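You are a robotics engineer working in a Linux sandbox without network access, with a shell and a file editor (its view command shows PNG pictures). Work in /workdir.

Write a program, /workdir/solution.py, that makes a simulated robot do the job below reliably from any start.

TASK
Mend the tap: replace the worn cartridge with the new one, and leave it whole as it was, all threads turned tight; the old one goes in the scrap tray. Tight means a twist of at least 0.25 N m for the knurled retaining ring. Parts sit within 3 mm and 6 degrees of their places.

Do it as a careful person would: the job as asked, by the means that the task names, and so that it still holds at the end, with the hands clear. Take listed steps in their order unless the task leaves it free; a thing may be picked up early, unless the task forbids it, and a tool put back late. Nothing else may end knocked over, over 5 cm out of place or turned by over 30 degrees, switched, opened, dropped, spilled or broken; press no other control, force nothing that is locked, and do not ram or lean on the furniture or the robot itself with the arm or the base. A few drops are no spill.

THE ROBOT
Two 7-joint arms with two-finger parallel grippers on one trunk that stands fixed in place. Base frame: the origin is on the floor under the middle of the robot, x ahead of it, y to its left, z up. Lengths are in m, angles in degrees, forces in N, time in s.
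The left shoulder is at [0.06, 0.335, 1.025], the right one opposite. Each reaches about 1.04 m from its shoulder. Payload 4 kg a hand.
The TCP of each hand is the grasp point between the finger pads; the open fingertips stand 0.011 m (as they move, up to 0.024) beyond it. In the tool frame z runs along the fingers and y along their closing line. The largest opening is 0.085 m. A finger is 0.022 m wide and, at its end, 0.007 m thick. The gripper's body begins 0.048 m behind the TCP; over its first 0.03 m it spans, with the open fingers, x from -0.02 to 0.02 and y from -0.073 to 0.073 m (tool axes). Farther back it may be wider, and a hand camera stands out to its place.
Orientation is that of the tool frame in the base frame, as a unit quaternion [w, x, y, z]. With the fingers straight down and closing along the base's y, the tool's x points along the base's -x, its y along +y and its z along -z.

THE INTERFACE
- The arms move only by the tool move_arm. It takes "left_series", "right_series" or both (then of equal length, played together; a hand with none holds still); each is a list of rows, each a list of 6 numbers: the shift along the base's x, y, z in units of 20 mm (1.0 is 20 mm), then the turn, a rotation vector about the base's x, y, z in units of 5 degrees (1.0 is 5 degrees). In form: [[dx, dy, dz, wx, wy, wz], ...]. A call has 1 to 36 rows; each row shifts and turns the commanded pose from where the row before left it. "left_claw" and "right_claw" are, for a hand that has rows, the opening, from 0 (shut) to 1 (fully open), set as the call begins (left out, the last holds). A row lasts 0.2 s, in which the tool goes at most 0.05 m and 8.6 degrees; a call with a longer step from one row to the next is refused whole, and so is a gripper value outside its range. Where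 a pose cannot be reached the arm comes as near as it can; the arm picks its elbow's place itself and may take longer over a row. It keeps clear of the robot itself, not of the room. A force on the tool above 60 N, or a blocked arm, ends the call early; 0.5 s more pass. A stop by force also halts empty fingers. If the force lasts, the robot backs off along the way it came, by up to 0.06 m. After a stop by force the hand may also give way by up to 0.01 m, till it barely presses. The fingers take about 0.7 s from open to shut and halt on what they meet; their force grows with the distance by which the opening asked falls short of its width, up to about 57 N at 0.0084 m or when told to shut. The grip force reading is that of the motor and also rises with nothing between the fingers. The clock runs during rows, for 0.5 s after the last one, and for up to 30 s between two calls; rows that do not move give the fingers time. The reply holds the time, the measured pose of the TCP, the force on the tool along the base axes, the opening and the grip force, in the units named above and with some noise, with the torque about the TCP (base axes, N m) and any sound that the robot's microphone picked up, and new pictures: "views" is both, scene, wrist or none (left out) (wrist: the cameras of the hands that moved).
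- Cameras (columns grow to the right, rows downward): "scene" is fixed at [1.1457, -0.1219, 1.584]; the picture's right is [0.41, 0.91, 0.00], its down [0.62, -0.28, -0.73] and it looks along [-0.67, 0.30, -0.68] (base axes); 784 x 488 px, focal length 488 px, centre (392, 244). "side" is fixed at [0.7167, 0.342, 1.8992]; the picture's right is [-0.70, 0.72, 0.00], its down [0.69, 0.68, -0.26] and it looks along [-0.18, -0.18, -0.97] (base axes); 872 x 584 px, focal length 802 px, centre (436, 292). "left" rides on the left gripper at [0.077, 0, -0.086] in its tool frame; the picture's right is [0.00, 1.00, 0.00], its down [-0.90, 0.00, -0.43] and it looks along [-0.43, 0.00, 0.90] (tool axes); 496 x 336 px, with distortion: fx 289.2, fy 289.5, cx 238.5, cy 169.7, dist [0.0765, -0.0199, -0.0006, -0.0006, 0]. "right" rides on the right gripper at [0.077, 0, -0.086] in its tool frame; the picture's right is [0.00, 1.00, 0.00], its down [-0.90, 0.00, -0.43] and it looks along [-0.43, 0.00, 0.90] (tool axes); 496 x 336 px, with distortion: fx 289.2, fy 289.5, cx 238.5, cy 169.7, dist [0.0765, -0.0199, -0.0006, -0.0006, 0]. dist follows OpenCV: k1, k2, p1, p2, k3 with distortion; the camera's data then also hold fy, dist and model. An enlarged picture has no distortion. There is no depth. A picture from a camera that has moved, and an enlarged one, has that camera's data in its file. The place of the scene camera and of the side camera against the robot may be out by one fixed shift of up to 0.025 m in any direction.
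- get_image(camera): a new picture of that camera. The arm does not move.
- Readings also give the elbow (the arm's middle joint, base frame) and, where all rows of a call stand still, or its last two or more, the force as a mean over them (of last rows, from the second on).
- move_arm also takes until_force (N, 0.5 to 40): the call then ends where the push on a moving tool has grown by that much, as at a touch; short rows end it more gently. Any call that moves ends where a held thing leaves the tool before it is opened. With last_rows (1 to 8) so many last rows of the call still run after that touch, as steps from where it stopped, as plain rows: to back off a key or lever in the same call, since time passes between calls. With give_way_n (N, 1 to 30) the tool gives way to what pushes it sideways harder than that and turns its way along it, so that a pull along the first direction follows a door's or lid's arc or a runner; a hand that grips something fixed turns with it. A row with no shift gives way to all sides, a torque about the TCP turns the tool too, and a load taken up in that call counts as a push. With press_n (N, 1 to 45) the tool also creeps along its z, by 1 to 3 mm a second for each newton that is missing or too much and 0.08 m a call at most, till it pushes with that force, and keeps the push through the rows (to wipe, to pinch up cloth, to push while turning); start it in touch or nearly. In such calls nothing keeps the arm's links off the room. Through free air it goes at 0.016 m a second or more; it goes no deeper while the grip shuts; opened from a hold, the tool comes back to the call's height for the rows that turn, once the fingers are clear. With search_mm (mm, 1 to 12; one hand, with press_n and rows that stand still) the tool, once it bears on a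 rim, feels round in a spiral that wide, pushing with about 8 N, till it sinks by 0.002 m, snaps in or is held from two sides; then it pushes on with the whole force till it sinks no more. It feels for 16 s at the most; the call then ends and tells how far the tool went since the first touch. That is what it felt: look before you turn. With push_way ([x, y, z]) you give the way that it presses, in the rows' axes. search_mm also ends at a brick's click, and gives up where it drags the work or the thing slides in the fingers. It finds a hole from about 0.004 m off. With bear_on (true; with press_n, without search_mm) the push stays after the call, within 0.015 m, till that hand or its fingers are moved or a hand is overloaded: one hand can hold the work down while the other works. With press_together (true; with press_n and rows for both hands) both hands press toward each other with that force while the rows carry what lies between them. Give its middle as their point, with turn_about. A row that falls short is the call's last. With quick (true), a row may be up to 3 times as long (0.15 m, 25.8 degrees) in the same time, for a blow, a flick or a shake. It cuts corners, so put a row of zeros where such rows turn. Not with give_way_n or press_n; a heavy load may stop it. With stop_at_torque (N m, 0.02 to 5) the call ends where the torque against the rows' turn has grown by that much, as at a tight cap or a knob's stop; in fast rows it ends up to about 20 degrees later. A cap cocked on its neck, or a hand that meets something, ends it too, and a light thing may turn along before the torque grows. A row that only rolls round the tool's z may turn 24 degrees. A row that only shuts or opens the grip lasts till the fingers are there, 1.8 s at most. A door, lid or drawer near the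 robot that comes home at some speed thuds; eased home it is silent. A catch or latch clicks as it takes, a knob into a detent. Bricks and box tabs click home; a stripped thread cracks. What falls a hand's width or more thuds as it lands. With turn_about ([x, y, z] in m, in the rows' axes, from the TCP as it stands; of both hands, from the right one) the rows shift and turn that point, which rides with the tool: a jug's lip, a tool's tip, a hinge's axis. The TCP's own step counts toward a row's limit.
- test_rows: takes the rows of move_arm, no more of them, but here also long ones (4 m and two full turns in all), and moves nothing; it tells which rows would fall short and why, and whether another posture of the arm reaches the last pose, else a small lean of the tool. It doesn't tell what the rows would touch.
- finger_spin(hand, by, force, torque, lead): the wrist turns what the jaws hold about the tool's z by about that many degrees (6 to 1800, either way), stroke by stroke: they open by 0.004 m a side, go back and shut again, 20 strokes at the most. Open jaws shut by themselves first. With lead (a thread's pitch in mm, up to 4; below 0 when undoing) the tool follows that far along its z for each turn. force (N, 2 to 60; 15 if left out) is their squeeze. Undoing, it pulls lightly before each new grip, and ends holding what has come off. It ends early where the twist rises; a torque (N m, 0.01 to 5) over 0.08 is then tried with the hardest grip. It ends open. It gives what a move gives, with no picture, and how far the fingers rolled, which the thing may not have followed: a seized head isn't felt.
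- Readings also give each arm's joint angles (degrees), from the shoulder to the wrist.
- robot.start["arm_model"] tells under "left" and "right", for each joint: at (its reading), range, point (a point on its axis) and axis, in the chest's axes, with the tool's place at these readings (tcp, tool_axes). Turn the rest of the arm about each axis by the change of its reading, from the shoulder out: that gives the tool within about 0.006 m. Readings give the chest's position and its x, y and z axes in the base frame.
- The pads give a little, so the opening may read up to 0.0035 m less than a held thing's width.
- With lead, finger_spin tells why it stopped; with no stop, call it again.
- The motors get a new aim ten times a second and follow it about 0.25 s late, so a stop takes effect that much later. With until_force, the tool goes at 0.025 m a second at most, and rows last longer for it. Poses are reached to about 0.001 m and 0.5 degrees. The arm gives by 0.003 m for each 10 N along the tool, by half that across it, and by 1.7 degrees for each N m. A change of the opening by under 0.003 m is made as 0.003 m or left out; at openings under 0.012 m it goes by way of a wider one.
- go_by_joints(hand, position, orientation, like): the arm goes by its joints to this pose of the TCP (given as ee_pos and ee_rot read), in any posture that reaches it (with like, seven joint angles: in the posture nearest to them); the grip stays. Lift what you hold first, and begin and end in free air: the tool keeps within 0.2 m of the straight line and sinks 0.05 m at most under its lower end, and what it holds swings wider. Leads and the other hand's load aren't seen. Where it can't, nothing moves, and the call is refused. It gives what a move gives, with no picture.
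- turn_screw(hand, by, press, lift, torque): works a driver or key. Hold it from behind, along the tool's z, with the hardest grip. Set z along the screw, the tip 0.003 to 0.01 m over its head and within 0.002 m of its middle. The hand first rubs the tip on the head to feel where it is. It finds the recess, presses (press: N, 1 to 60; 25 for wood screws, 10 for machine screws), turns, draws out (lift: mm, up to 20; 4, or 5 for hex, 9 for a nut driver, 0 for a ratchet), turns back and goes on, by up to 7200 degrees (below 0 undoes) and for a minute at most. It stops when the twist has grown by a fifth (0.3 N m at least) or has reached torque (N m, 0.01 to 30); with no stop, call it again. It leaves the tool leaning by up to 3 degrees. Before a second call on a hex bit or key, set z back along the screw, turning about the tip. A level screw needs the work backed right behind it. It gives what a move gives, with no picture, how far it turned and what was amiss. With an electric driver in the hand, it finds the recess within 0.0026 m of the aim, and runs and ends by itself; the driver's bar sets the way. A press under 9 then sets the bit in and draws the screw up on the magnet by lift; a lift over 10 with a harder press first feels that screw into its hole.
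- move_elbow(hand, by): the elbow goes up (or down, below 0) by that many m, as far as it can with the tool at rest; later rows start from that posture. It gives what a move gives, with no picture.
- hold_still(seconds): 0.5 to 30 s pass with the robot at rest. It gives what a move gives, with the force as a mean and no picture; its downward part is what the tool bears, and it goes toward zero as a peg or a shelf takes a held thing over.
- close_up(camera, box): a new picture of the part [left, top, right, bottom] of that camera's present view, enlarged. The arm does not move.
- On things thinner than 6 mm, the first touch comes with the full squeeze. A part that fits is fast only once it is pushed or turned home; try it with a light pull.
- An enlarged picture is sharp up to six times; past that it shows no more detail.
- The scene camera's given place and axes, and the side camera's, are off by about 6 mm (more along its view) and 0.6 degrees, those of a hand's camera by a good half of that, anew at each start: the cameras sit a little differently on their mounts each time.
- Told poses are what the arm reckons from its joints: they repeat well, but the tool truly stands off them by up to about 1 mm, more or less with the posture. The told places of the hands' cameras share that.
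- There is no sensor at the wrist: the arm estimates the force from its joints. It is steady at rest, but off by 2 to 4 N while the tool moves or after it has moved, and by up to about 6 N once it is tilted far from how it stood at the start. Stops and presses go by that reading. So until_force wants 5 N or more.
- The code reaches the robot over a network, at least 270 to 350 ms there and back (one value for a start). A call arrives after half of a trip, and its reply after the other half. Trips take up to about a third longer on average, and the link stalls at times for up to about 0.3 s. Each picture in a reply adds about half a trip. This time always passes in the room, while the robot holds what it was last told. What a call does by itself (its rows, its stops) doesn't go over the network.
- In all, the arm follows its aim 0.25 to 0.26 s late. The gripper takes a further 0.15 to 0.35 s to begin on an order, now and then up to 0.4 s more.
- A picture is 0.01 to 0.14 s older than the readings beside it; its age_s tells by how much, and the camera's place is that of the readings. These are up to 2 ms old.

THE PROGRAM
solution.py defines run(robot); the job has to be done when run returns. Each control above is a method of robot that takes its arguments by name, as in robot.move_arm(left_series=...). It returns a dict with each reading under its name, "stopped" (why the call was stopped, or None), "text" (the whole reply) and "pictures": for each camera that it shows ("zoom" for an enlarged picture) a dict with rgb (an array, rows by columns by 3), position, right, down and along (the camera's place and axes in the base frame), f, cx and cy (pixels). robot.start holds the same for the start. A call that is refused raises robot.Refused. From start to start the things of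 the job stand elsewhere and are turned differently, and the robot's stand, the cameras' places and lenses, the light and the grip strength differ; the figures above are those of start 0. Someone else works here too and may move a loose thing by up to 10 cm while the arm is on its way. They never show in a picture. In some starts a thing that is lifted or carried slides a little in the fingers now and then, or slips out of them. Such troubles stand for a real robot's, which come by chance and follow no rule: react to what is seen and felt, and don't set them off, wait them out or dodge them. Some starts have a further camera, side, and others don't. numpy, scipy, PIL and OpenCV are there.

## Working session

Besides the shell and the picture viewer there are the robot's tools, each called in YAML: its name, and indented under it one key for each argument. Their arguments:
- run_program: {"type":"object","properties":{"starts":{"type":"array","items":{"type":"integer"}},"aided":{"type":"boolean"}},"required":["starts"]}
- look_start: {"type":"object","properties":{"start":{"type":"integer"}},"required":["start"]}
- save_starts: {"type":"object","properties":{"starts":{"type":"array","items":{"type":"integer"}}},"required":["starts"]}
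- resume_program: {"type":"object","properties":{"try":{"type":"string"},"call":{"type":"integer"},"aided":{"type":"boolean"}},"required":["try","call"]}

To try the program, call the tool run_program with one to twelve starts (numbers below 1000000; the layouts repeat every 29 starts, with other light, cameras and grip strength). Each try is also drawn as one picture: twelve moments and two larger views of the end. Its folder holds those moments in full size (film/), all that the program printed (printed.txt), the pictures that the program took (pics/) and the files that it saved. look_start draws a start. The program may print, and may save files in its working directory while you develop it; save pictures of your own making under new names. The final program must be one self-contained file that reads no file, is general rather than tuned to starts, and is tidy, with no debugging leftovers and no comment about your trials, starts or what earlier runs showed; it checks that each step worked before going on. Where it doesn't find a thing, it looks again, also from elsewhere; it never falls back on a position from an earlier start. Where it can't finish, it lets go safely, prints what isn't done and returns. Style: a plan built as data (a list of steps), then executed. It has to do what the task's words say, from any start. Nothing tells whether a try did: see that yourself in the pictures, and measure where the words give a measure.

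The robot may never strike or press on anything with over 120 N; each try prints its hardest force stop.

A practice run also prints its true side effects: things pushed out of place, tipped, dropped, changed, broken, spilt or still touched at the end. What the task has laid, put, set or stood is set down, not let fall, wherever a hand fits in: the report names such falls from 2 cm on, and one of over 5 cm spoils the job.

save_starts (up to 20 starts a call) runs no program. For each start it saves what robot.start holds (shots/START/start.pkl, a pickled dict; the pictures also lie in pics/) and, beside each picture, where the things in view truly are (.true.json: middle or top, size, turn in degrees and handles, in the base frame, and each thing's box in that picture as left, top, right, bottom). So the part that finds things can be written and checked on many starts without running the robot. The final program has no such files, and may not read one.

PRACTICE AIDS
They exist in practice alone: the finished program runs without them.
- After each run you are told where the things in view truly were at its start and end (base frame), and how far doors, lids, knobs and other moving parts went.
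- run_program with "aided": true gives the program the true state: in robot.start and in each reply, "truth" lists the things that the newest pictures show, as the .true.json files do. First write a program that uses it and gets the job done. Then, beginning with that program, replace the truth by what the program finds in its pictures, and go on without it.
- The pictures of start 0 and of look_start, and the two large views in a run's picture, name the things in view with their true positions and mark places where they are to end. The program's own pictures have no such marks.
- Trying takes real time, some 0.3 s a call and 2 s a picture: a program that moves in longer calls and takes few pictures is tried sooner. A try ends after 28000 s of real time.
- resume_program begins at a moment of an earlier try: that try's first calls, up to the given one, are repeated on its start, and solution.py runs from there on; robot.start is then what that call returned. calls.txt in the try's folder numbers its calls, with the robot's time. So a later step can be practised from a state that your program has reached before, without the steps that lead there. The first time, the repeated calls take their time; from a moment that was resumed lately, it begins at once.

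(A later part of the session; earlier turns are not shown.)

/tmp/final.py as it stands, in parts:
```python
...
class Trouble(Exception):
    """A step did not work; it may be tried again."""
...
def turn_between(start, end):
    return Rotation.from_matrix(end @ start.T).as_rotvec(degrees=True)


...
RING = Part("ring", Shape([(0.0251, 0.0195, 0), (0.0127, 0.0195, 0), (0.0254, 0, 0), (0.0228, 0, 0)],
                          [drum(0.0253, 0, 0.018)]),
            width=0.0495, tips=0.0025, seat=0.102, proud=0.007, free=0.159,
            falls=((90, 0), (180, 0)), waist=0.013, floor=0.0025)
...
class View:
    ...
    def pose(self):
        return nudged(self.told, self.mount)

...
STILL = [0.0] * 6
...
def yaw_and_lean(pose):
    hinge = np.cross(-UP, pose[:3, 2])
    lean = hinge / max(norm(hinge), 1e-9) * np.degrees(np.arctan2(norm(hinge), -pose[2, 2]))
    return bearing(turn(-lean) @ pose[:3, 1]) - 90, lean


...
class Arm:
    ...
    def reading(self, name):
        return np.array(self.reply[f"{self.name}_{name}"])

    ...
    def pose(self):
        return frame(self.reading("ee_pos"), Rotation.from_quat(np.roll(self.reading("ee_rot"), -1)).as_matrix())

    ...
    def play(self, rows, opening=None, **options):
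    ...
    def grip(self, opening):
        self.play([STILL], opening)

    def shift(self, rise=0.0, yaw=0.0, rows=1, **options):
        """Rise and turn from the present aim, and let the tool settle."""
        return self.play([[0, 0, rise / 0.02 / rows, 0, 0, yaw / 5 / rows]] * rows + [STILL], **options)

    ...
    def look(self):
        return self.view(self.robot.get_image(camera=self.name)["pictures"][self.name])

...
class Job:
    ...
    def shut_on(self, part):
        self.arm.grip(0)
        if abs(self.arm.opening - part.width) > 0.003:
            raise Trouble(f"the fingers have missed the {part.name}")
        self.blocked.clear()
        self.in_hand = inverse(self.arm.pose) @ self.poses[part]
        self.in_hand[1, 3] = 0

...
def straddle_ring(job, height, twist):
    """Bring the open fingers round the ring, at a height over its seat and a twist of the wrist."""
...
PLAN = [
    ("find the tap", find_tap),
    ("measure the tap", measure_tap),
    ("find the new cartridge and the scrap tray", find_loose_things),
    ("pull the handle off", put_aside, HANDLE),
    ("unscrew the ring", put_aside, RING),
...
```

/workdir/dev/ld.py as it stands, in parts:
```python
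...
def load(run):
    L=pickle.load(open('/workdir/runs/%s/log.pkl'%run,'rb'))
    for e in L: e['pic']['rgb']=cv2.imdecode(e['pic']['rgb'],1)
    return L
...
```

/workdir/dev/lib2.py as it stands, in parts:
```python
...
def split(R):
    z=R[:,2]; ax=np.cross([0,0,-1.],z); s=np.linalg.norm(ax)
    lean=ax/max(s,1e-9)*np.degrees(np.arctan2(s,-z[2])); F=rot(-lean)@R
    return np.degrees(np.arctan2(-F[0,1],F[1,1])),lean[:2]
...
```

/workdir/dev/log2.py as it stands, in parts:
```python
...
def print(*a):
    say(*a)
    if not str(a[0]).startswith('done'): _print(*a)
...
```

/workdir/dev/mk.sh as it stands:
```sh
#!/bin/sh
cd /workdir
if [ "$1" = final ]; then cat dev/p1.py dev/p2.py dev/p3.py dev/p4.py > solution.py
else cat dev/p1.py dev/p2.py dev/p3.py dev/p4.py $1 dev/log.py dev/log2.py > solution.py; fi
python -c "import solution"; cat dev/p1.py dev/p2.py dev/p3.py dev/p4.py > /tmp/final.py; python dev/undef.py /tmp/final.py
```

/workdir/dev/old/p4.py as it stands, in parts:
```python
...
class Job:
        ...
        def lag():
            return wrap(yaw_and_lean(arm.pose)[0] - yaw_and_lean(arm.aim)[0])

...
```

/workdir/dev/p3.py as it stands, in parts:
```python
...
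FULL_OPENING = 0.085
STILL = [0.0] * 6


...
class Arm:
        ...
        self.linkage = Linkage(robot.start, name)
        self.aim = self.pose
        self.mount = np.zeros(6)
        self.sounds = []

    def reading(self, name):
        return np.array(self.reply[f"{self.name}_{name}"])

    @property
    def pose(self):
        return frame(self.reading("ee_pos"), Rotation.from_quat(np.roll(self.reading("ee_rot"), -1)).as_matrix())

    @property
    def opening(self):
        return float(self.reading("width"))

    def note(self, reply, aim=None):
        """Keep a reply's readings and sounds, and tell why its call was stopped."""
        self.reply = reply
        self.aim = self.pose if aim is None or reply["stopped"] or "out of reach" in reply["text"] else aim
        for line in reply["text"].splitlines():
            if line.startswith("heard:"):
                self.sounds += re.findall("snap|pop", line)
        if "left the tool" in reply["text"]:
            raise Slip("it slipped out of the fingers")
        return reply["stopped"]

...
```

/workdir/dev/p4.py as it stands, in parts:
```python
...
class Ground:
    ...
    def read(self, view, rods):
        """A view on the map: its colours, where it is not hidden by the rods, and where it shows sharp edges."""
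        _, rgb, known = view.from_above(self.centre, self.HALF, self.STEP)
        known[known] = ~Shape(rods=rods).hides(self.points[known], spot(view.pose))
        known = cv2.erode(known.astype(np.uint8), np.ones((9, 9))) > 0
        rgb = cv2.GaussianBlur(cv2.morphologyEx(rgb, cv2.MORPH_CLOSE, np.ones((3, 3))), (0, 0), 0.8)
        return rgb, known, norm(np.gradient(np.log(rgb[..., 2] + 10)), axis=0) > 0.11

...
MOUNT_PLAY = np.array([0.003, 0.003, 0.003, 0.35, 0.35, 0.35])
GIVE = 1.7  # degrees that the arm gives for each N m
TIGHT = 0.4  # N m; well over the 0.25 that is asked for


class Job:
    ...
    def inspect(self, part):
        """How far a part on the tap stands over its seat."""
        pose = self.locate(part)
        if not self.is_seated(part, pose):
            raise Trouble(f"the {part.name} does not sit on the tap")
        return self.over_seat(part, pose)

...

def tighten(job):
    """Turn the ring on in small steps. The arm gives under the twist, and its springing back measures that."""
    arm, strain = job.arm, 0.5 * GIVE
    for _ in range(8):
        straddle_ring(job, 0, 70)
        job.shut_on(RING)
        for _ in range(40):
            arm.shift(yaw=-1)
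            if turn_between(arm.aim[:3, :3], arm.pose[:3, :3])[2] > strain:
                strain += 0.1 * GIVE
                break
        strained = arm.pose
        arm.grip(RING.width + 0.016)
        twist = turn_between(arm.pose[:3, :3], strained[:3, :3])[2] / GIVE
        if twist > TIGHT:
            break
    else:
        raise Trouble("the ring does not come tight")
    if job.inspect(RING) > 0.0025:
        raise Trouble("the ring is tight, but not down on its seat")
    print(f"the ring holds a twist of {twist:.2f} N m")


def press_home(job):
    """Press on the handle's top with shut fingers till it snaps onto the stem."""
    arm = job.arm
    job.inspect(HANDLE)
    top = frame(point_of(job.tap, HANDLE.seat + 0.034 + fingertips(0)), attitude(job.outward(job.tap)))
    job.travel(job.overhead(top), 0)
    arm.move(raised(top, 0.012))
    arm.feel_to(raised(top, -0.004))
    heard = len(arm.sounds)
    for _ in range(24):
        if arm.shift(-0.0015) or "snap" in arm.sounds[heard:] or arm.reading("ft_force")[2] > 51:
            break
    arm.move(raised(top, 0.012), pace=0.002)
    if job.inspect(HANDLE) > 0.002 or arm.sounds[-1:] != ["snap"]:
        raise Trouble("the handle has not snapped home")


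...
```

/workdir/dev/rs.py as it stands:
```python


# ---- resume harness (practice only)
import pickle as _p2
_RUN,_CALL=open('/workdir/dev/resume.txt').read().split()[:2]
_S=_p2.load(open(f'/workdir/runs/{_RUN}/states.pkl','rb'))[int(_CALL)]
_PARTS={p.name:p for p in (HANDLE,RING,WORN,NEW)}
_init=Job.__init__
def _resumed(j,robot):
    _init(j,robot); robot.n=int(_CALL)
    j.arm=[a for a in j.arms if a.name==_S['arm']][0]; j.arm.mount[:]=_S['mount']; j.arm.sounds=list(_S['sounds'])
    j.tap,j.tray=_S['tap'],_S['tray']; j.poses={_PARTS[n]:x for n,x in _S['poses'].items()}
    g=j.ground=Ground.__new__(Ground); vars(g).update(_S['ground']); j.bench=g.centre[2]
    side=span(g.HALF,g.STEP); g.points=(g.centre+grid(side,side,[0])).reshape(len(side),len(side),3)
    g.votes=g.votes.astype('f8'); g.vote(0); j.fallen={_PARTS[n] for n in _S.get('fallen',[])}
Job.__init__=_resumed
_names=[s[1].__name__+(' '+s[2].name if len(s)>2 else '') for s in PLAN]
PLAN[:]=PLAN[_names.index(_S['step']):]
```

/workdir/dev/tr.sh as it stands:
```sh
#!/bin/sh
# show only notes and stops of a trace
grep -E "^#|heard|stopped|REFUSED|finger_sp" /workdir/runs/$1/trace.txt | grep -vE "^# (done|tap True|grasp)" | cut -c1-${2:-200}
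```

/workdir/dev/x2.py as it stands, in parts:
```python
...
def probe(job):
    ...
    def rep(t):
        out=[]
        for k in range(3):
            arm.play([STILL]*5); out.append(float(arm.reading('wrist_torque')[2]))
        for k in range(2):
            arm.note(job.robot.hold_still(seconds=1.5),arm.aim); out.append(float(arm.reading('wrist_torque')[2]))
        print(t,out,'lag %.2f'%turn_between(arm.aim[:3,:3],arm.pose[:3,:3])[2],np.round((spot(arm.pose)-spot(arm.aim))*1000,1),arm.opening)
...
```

```bash
cd /workdir && python - <<'EOF'
import pickle
for r in ['023_start12','024_start12','023_start7','022_start0','020_start2']:
    L=pickle.load(open(f'runs/{r}/log.pkl','rb'))
    out=[]
    for e in L:
        t=e['truth'].get('knurled retaining ring'); tp=e['truth'].get('mixer tap')
        if t and not e['zoom'] and e['tag'].split()[0:1] and e['tag'].split()[0] in('screw_down','tighten','press_home'): out.append((e['n'],e['tag'],t['yaw'],t['centre'][2],tp and tp['yaw']))
    print(r,out)
print(t)
EOF
grep -A22 "STEP screw_down" runs/023_start12/trace.txt | cut -c1-220
```

```text
023_start12 [(335, 'screw_down', -106.0, 0.966, -45.0), (349, 'screw_down', -123.0, 0.962, -45.0), (360, 'tighten', -124.0, 0.962, -45.0), (389, 'press_home', -124.0, 0.962, -45.0), (401, 'press_home', -124.0, 0.962, -45.0)]
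024_start12 [(384, 'tighten', -129.0, 0.962, -45.0), (411, 'press_home', -129.0, 0.962, -45.0), (433, 'press_home', -129.0, 0.962, -45.0)]
023_start7 [(264, 'screw_down', -6.0, 0.966, -134.0), (278, 'screw_down', -6.0, 0.962, -134.0), (292, 'tighten', -9.0, 0.962, -134.0), (320, 'press_home', -9.0, 0.962, -134.0), (332, 'press_home', -9.0, 0.962, -134.0)]
022_start0 [(189, 'screw_down', -17.0, 0.966, -45.0), (203, 'screw_down', -32.0, 0.962, -45.0), (214, 'tighten', -33.0, 0.962, -45.0)]
020_start2 [(282, 'screw_down', -128.0, 0.962, -135.0), (294, 'tighten', -134.0, 0.962, -135.0), (331, 'press_home', -134.0, 0.962, -135.0)]
{'name': 'knurled retaining ring', 'centre': [0.541, -0.088, 0.962], 'size': [0.051, 0.051, 0.02], 'yaw': -134.0, 'tilt': 0, 'foot_top_z': [0.952, 0.972]}
# STEP screw_down after call 333
334 t643 move_arm series=[-0.2, -0.7, -0.0, 0.0, 0.0, -0.1] claw=1.0 -> [0.5823, 0.3271, 1.0644] y179.1 l0.4 F[-0.1, 0.0, -1.3] w0.0852 g0 j3 -5 
335 get_image left [pic 125]
# tap True [0.5826, 0.3275, 0.9595] 135.0
336 close_up left [pic 126]
# find ring [0.73] [0.5829, 0.3274, 0.9572] tilt 0.0 err [-0.1, -0.6, 1.0] true tilt 0 over seat 5.8
337 t648 move_arm series=[-0.2, 0.1, 0.0, -0.0, 0.0, 90.0] claw=0.771 -> [0.5817, 0.3272, 1.064] y-91.0 l0.2 F[-1.8, 0.0, -0.4] w0.0651 g0 j3 15 
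338 t649 move_arm series=[0.0, -0.0, -35.0, -0.0, 0.0, 0.0] -> [0.5823, 0.3269, 1.0291] y-91.1 l0.4 F[-0.7, -0.1, 1.5] w0.0651 g0 j3 14 
339 t652 move_arm force=7 series=[0.0, -0.0, -50.0, -0.0, 0.0, -0.0] -> [0.582, 0.3273, 0.979] y-91.1 l0.2 F[0.3, 1.0, 0.5] w0.0651 g0 j3 14 
340 t654 move_arm series=[0.0, 0.0, 0.0, 0.0, 0.0, 0.0] claw=0.0 -> [0.5833, 0.3274, 0.9799] y-91.0 l0.2 F[2.5, 1.1, -0.6] w0.0492 g48 j3 14 
341 t660 move_arm n=8 series=[0.0, 0.0, 0.0, 0.0, 0.0, -160.0] -> [0.5832, 0.3274, 0.9791] y109.2 l0.3 F[2.9, 1.0, 6.3] w0.0492 g48 j3 -23 
342 t662 move_arm series=[0.0, 0.0, 0.0, 0.0, 0.0, 0.0] claw=0.771 -> [0.5832, 0.3274, 0.979] y109.2 l0.3 F[-0.2, -0.7, -0.4] w0.0657 g0 j3 -23 
343 t666 move_arm series=[-0.6, 0.1, -0.1, -0.4, 0.3, 139.9] claw=0.771 -> [0.5821, 0.3268, 0.9741] y-111.3 l0.2 F[-1.2, 0.2, 0.0] w0.0657 g0 j3 11 
344 t668 move_arm series=[0.5, 0.7, 4.9, 0.0, 0.2, 0.5] claw=0.771 -> [0.5829, 0.3276, 0.9789] y-110.8 l0.2 F[-0.9, -0.1, -0.7] w0.0657 g0 j3 11 
345 t745 finger_sp by=1200 force=30 lead=1.5 torque=0.3 -> [0.5834, 0.3276, 0.9769] y99.0 l0.5 F[1.1, -0.2, 0.8] w0.0747 g0 j3 -20 ['fingers rolled: 916.0', 'strokes: 7', 'stopped: the twist at the wrist rose to the torq
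346 t747 move_arm series=[0.0, 0.0, 55.0, 0.0, 0.0, 0.0] -> [0.5834, 0.3273, 1.0321] y99.0 l0.4 F[0.4, -0.6, -1.3] w0.0747 g0 j3 -20 
347 t749 move_arm series=[0.0, 0.0, 32.6, 0.0, 0.0, 0.0] -> [0.5835, 0.3271, 1.0647] y99.0 l0.4 F[1.2, -1.7, -2.7] w0.0747 g0 j3 -20 
348 t752 move_arm series=[-0.5, -0.2, -0.0, 0.4, -0.5, 80.1] claw=1.0 -> [0.5837, 0.3272, 1.0648] y179.2 l0.2 F[-1.7, -0.5, 0.1] w0.0849 g0 j3 -2 
349 get_image left [pic 127]
# tap True [0.5828, 0.3276, 0.9595] 135.0
350 close_up left [pic 128]
# find ring [0.7] [0.5833, 0.3274, 0.9528] tilt 0.0 err [0.3, -0.6, 0.6] true tilt 0 over seat 1.4
# done: screw the ring down
```

```bash
cd /workdir && cat dev/rs.py > dev/x2.py && cat >> dev/x2.py <<'EOF'
def probe(job):
    arm=job.arm
    def rep(t,n=8):
        out=[];lag=[]
        for k in range(n):
            arm.play([STILL]); out.append(float(arm.reading('wrist_torque')[2])); lag.append(turn_between(arm.aim[:3,:3],arm.pose[:3,:3])[2])
        arm.look()
        print(t,'aim %.1f'%yaw_and_lean(arm.aim)[0],'Tz %.2f +- %.2f'%(np.mean(out),np.std(out)),'lag %.2f +- %.2f'%(np.mean(lag),np.std(lag)),arm.opening,'ring',_TRUE['knurled retaining ring']['yaw'],'tap',_TRUE.get('mixer tap',{}).get('yaw'))
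    straddle_ring(job,0,70); rep('open',2)
    job.shut_on(RING); rep('shut')
    for k in range(10):
        arm.shift(yaw=-3,rows=3); rep('turn')
    arm.grip(RING.width+0.016); rep('open',2)
    job.shut_on(RING); rep('shut')
    for k in range(8):
        arm.shift(yaw=3,rows=3); rep('back',6)
    arm.grip(RING.width+0.016); rep('open',2)
PLAN[:]=[('probe',probe)]
EOF
sh dev/mk.sh dev/x2.py | tail -1
```

```text
long lines []
```

resume_program:
  try: "023_start12"
  call: 350
  aided: true

```text
start 12: the program ran to its end; ended at 978 s after 198 calls; force stops 0; side effects: none; picture: runs/026_start12/film.png
truly, at the start (base frame, m): new cartridge middle [0.683, 0.076, 0.885], turned -4.0 degrees; knurled retaining ring middle [0.583, 0.329, 0.962], turned -45.0 degrees; mixer handle middle [0.569, 0.344, 0.991], turned -45.0 degrees; mixer tap scrap top [0.803, 0.17, 0.854], turned -68.0 degrees; mixer tap middle [0.537, 0.354, 0.912], turned -45.0 degrees; water hammer damper middle [0.237, 0.598, 0.896], turned -45.0 degrees; spotlight with spliced lead middle [0.588, 0.545, 0.88], turned -41.0 degrees; damper holder middle [0.237, 0.598, 0.858], turned -45.0 degrees; stop end middle [0.286, 0.682, 0.866], turned -45.0 degrees; flat pencil middle [0.714, 0.391, 0.853], turned -37.0 degrees
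truly, at the end (base frame, m): new cartridge middle [0.581, 0.328, 0.963], turned 37.0 degrees; knurled retaining ring middle [0.582, 0.328, 0.962], turned -132.0 degrees; mixer handle middle [0.374, 0.538, 0.867], turned -135.0 degrees; worn cartridge middle [0.806, 0.172, 0.89], turned -81.0 degrees; mixer tap scrap top [0.803, 0.17, 0.854], turned -68.0 degrees; mixer tap middle [0.535, 0.355, 0.912], turned -46.0 degrees; flat pencil middle [0.714, 0.391, 0.853], turned -37.0 degrees; 13 amp plug fuse middle [0.792, 0.453, 0.853], turned -25.0 degrees; handles drawer middle [0.627, 0.433, 0.723], slid to 0.0 (shut 0.0, open 0.359); spotlight with spliced lead middle [0.593, 0.551, 0.88], turned -41.0 degrees; scrap tray middle [0.803, 0.17, 0.864], turned -68.0 degrees; abrasives drawer middle [0.627, 0.433, 0.61], slid to 0.0 (shut 0.0, open 0.359); sandpaper pack middle [0.494, 0.382, 0.604], turned -44.0 degrees; appliance tester switch middle [0.917, 0.549, 0.902], turned to -0.0 degrees (shut 0.0, open 24.0); vice jaw middle [0.984, 0.247, 0.931], slid to 0.03 (shut 0.0, open 0.06); appliance test button middle [0.958, 0.513, 0.905], slid to -0.0 (shut 0.0, open 0.004)
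truly, parts that move: handles drawer slides from 0 (shut) to 359 (open) mm: 0 at the start, 0 to 0 on the way, 0 at the end; vice jaw slides from 0 (shut) to 60 (open) mm: 30 at the start, 30 to 30 on the way, 30 at the end; appliance tester switch turns from 0 (shut) to 24 (open) degrees: -0 at the start, -0 to -0 on the way, -0 at the end; appliance test button slides from 0 (shut) to 4 (open) mm: -0 at the start, -0 to -0 on the way, -0 at the end; abrasives drawer slides from 0 (shut) to 359 (open) mm: 0 at the start, 0 to 0 on the way, 0 at the end
open aim -110.8 Tz 0.17 +- 0.00 lag 0.06 +- 0.00 0.066 ring -123.0 tap -45.0
shut aim -110.8 Tz 0.35 +- 0.24 lag 0.69 +- 0.05 0.0495 ring -124.0 tap -45.0
turn aim -113.8 Tz 0.50 +- 0.25 lag 0.63 +- 0.09 0.0495 ring -127.0 tap -45.0
turn aim -116.8 Tz 0.50 +- 0.26 lag 0.92 +- 0.09 0.0495 ring -129.0 tap -45.0
turn aim -119.8 Tz 0.83 +- 0.17 lag 1.12 +- 0.15 0.0495 ring -132.0 tap -45.0
turn aim -122.8 Tz 0.77 +- 0.20 lag 1.04 +- 0.09 0.0501 ring -133.0 tap -46.0
turn aim -125.8 Tz 0.38 +- 0.09 lag 0.61 +- 0.16 0.0504 ring -133.0 tap -46.0
turn aim -128.8 Tz 0.15 +- 0.15 lag 0.77 +- 0.09 0.0507 ring -133.0 tap -46.0
turn aim -131.8 Tz 0.20 +- 0.19 lag 0.33 +- 0.12 0.0507 ring -134.0 tap -46.0
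turn aim -134.8 Tz 0.27 +- 0.23 lag 0.42 +- 0.32 0.0507 ring -134.0 tap -46.0
turn aim -137.8 Tz 0.08 +- 0.23 lag -0.27 +- 0.12 0.0507 ring -134.0 tap -46.0
turn aim -140.8 Tz -0.11 +- 0.24 lag 0.05 +- 0.12 0.0504 ring -133.0 tap -46.0
open aim -140.8 Tz 0.33 +- 0.00 lag -0.01 +- 0.00 0.0657 ring -133.0 tap -46.0
shut aim -140.8 Tz 0.14 +- 0.16 lag -0.26 +- 0.00 0.0504 ring -133.0 tap -46.0
back aim -137.8 Tz -0.14 +- 0.17 lag -0.47 +- 0.17 0.0507 ring -132.0 tap -46.0
back aim -134.8 Tz -0.08 +- 0.26 lag -0.25 +- 0.18 0.0507 ring -132.0 tap -46.0
back aim -131.8 Tz -0.05 +- 0.20 lag -0.07 +- 0.10 0.0507 ring -131.0 tap -46.0
back aim -128.8 Tz 0.08 +- 0.25 lag 0.01 +- 0.13 0.0507 ring -131.0 tap -46.0
back aim -125.8 Tz 0.21 +- 0.20 lag 0.33 +- 0.12 0.0507 ring -131.0 tap -46.0
back aim -122.8 Tz 0.36 +- 0.25 lag 0.53 +- 0.15 0.0504 ring -131.0 tap -46.0
back aim -119.8 Tz 0.47 +- 0.24 lag 0.76 +- 0.00 0.0495 ring -132.0 tap -46.0
back aim -116.8 Tz 0.14 +- 0.15 lag 0.08 +- 0.12 0.0492 ring -132.0 tap -46.0
open aim -116.8 Tz 0.04 +- 0.00 lag 0.18 +- 0.00 0.0657 ring -132.0 tap -46.0
```

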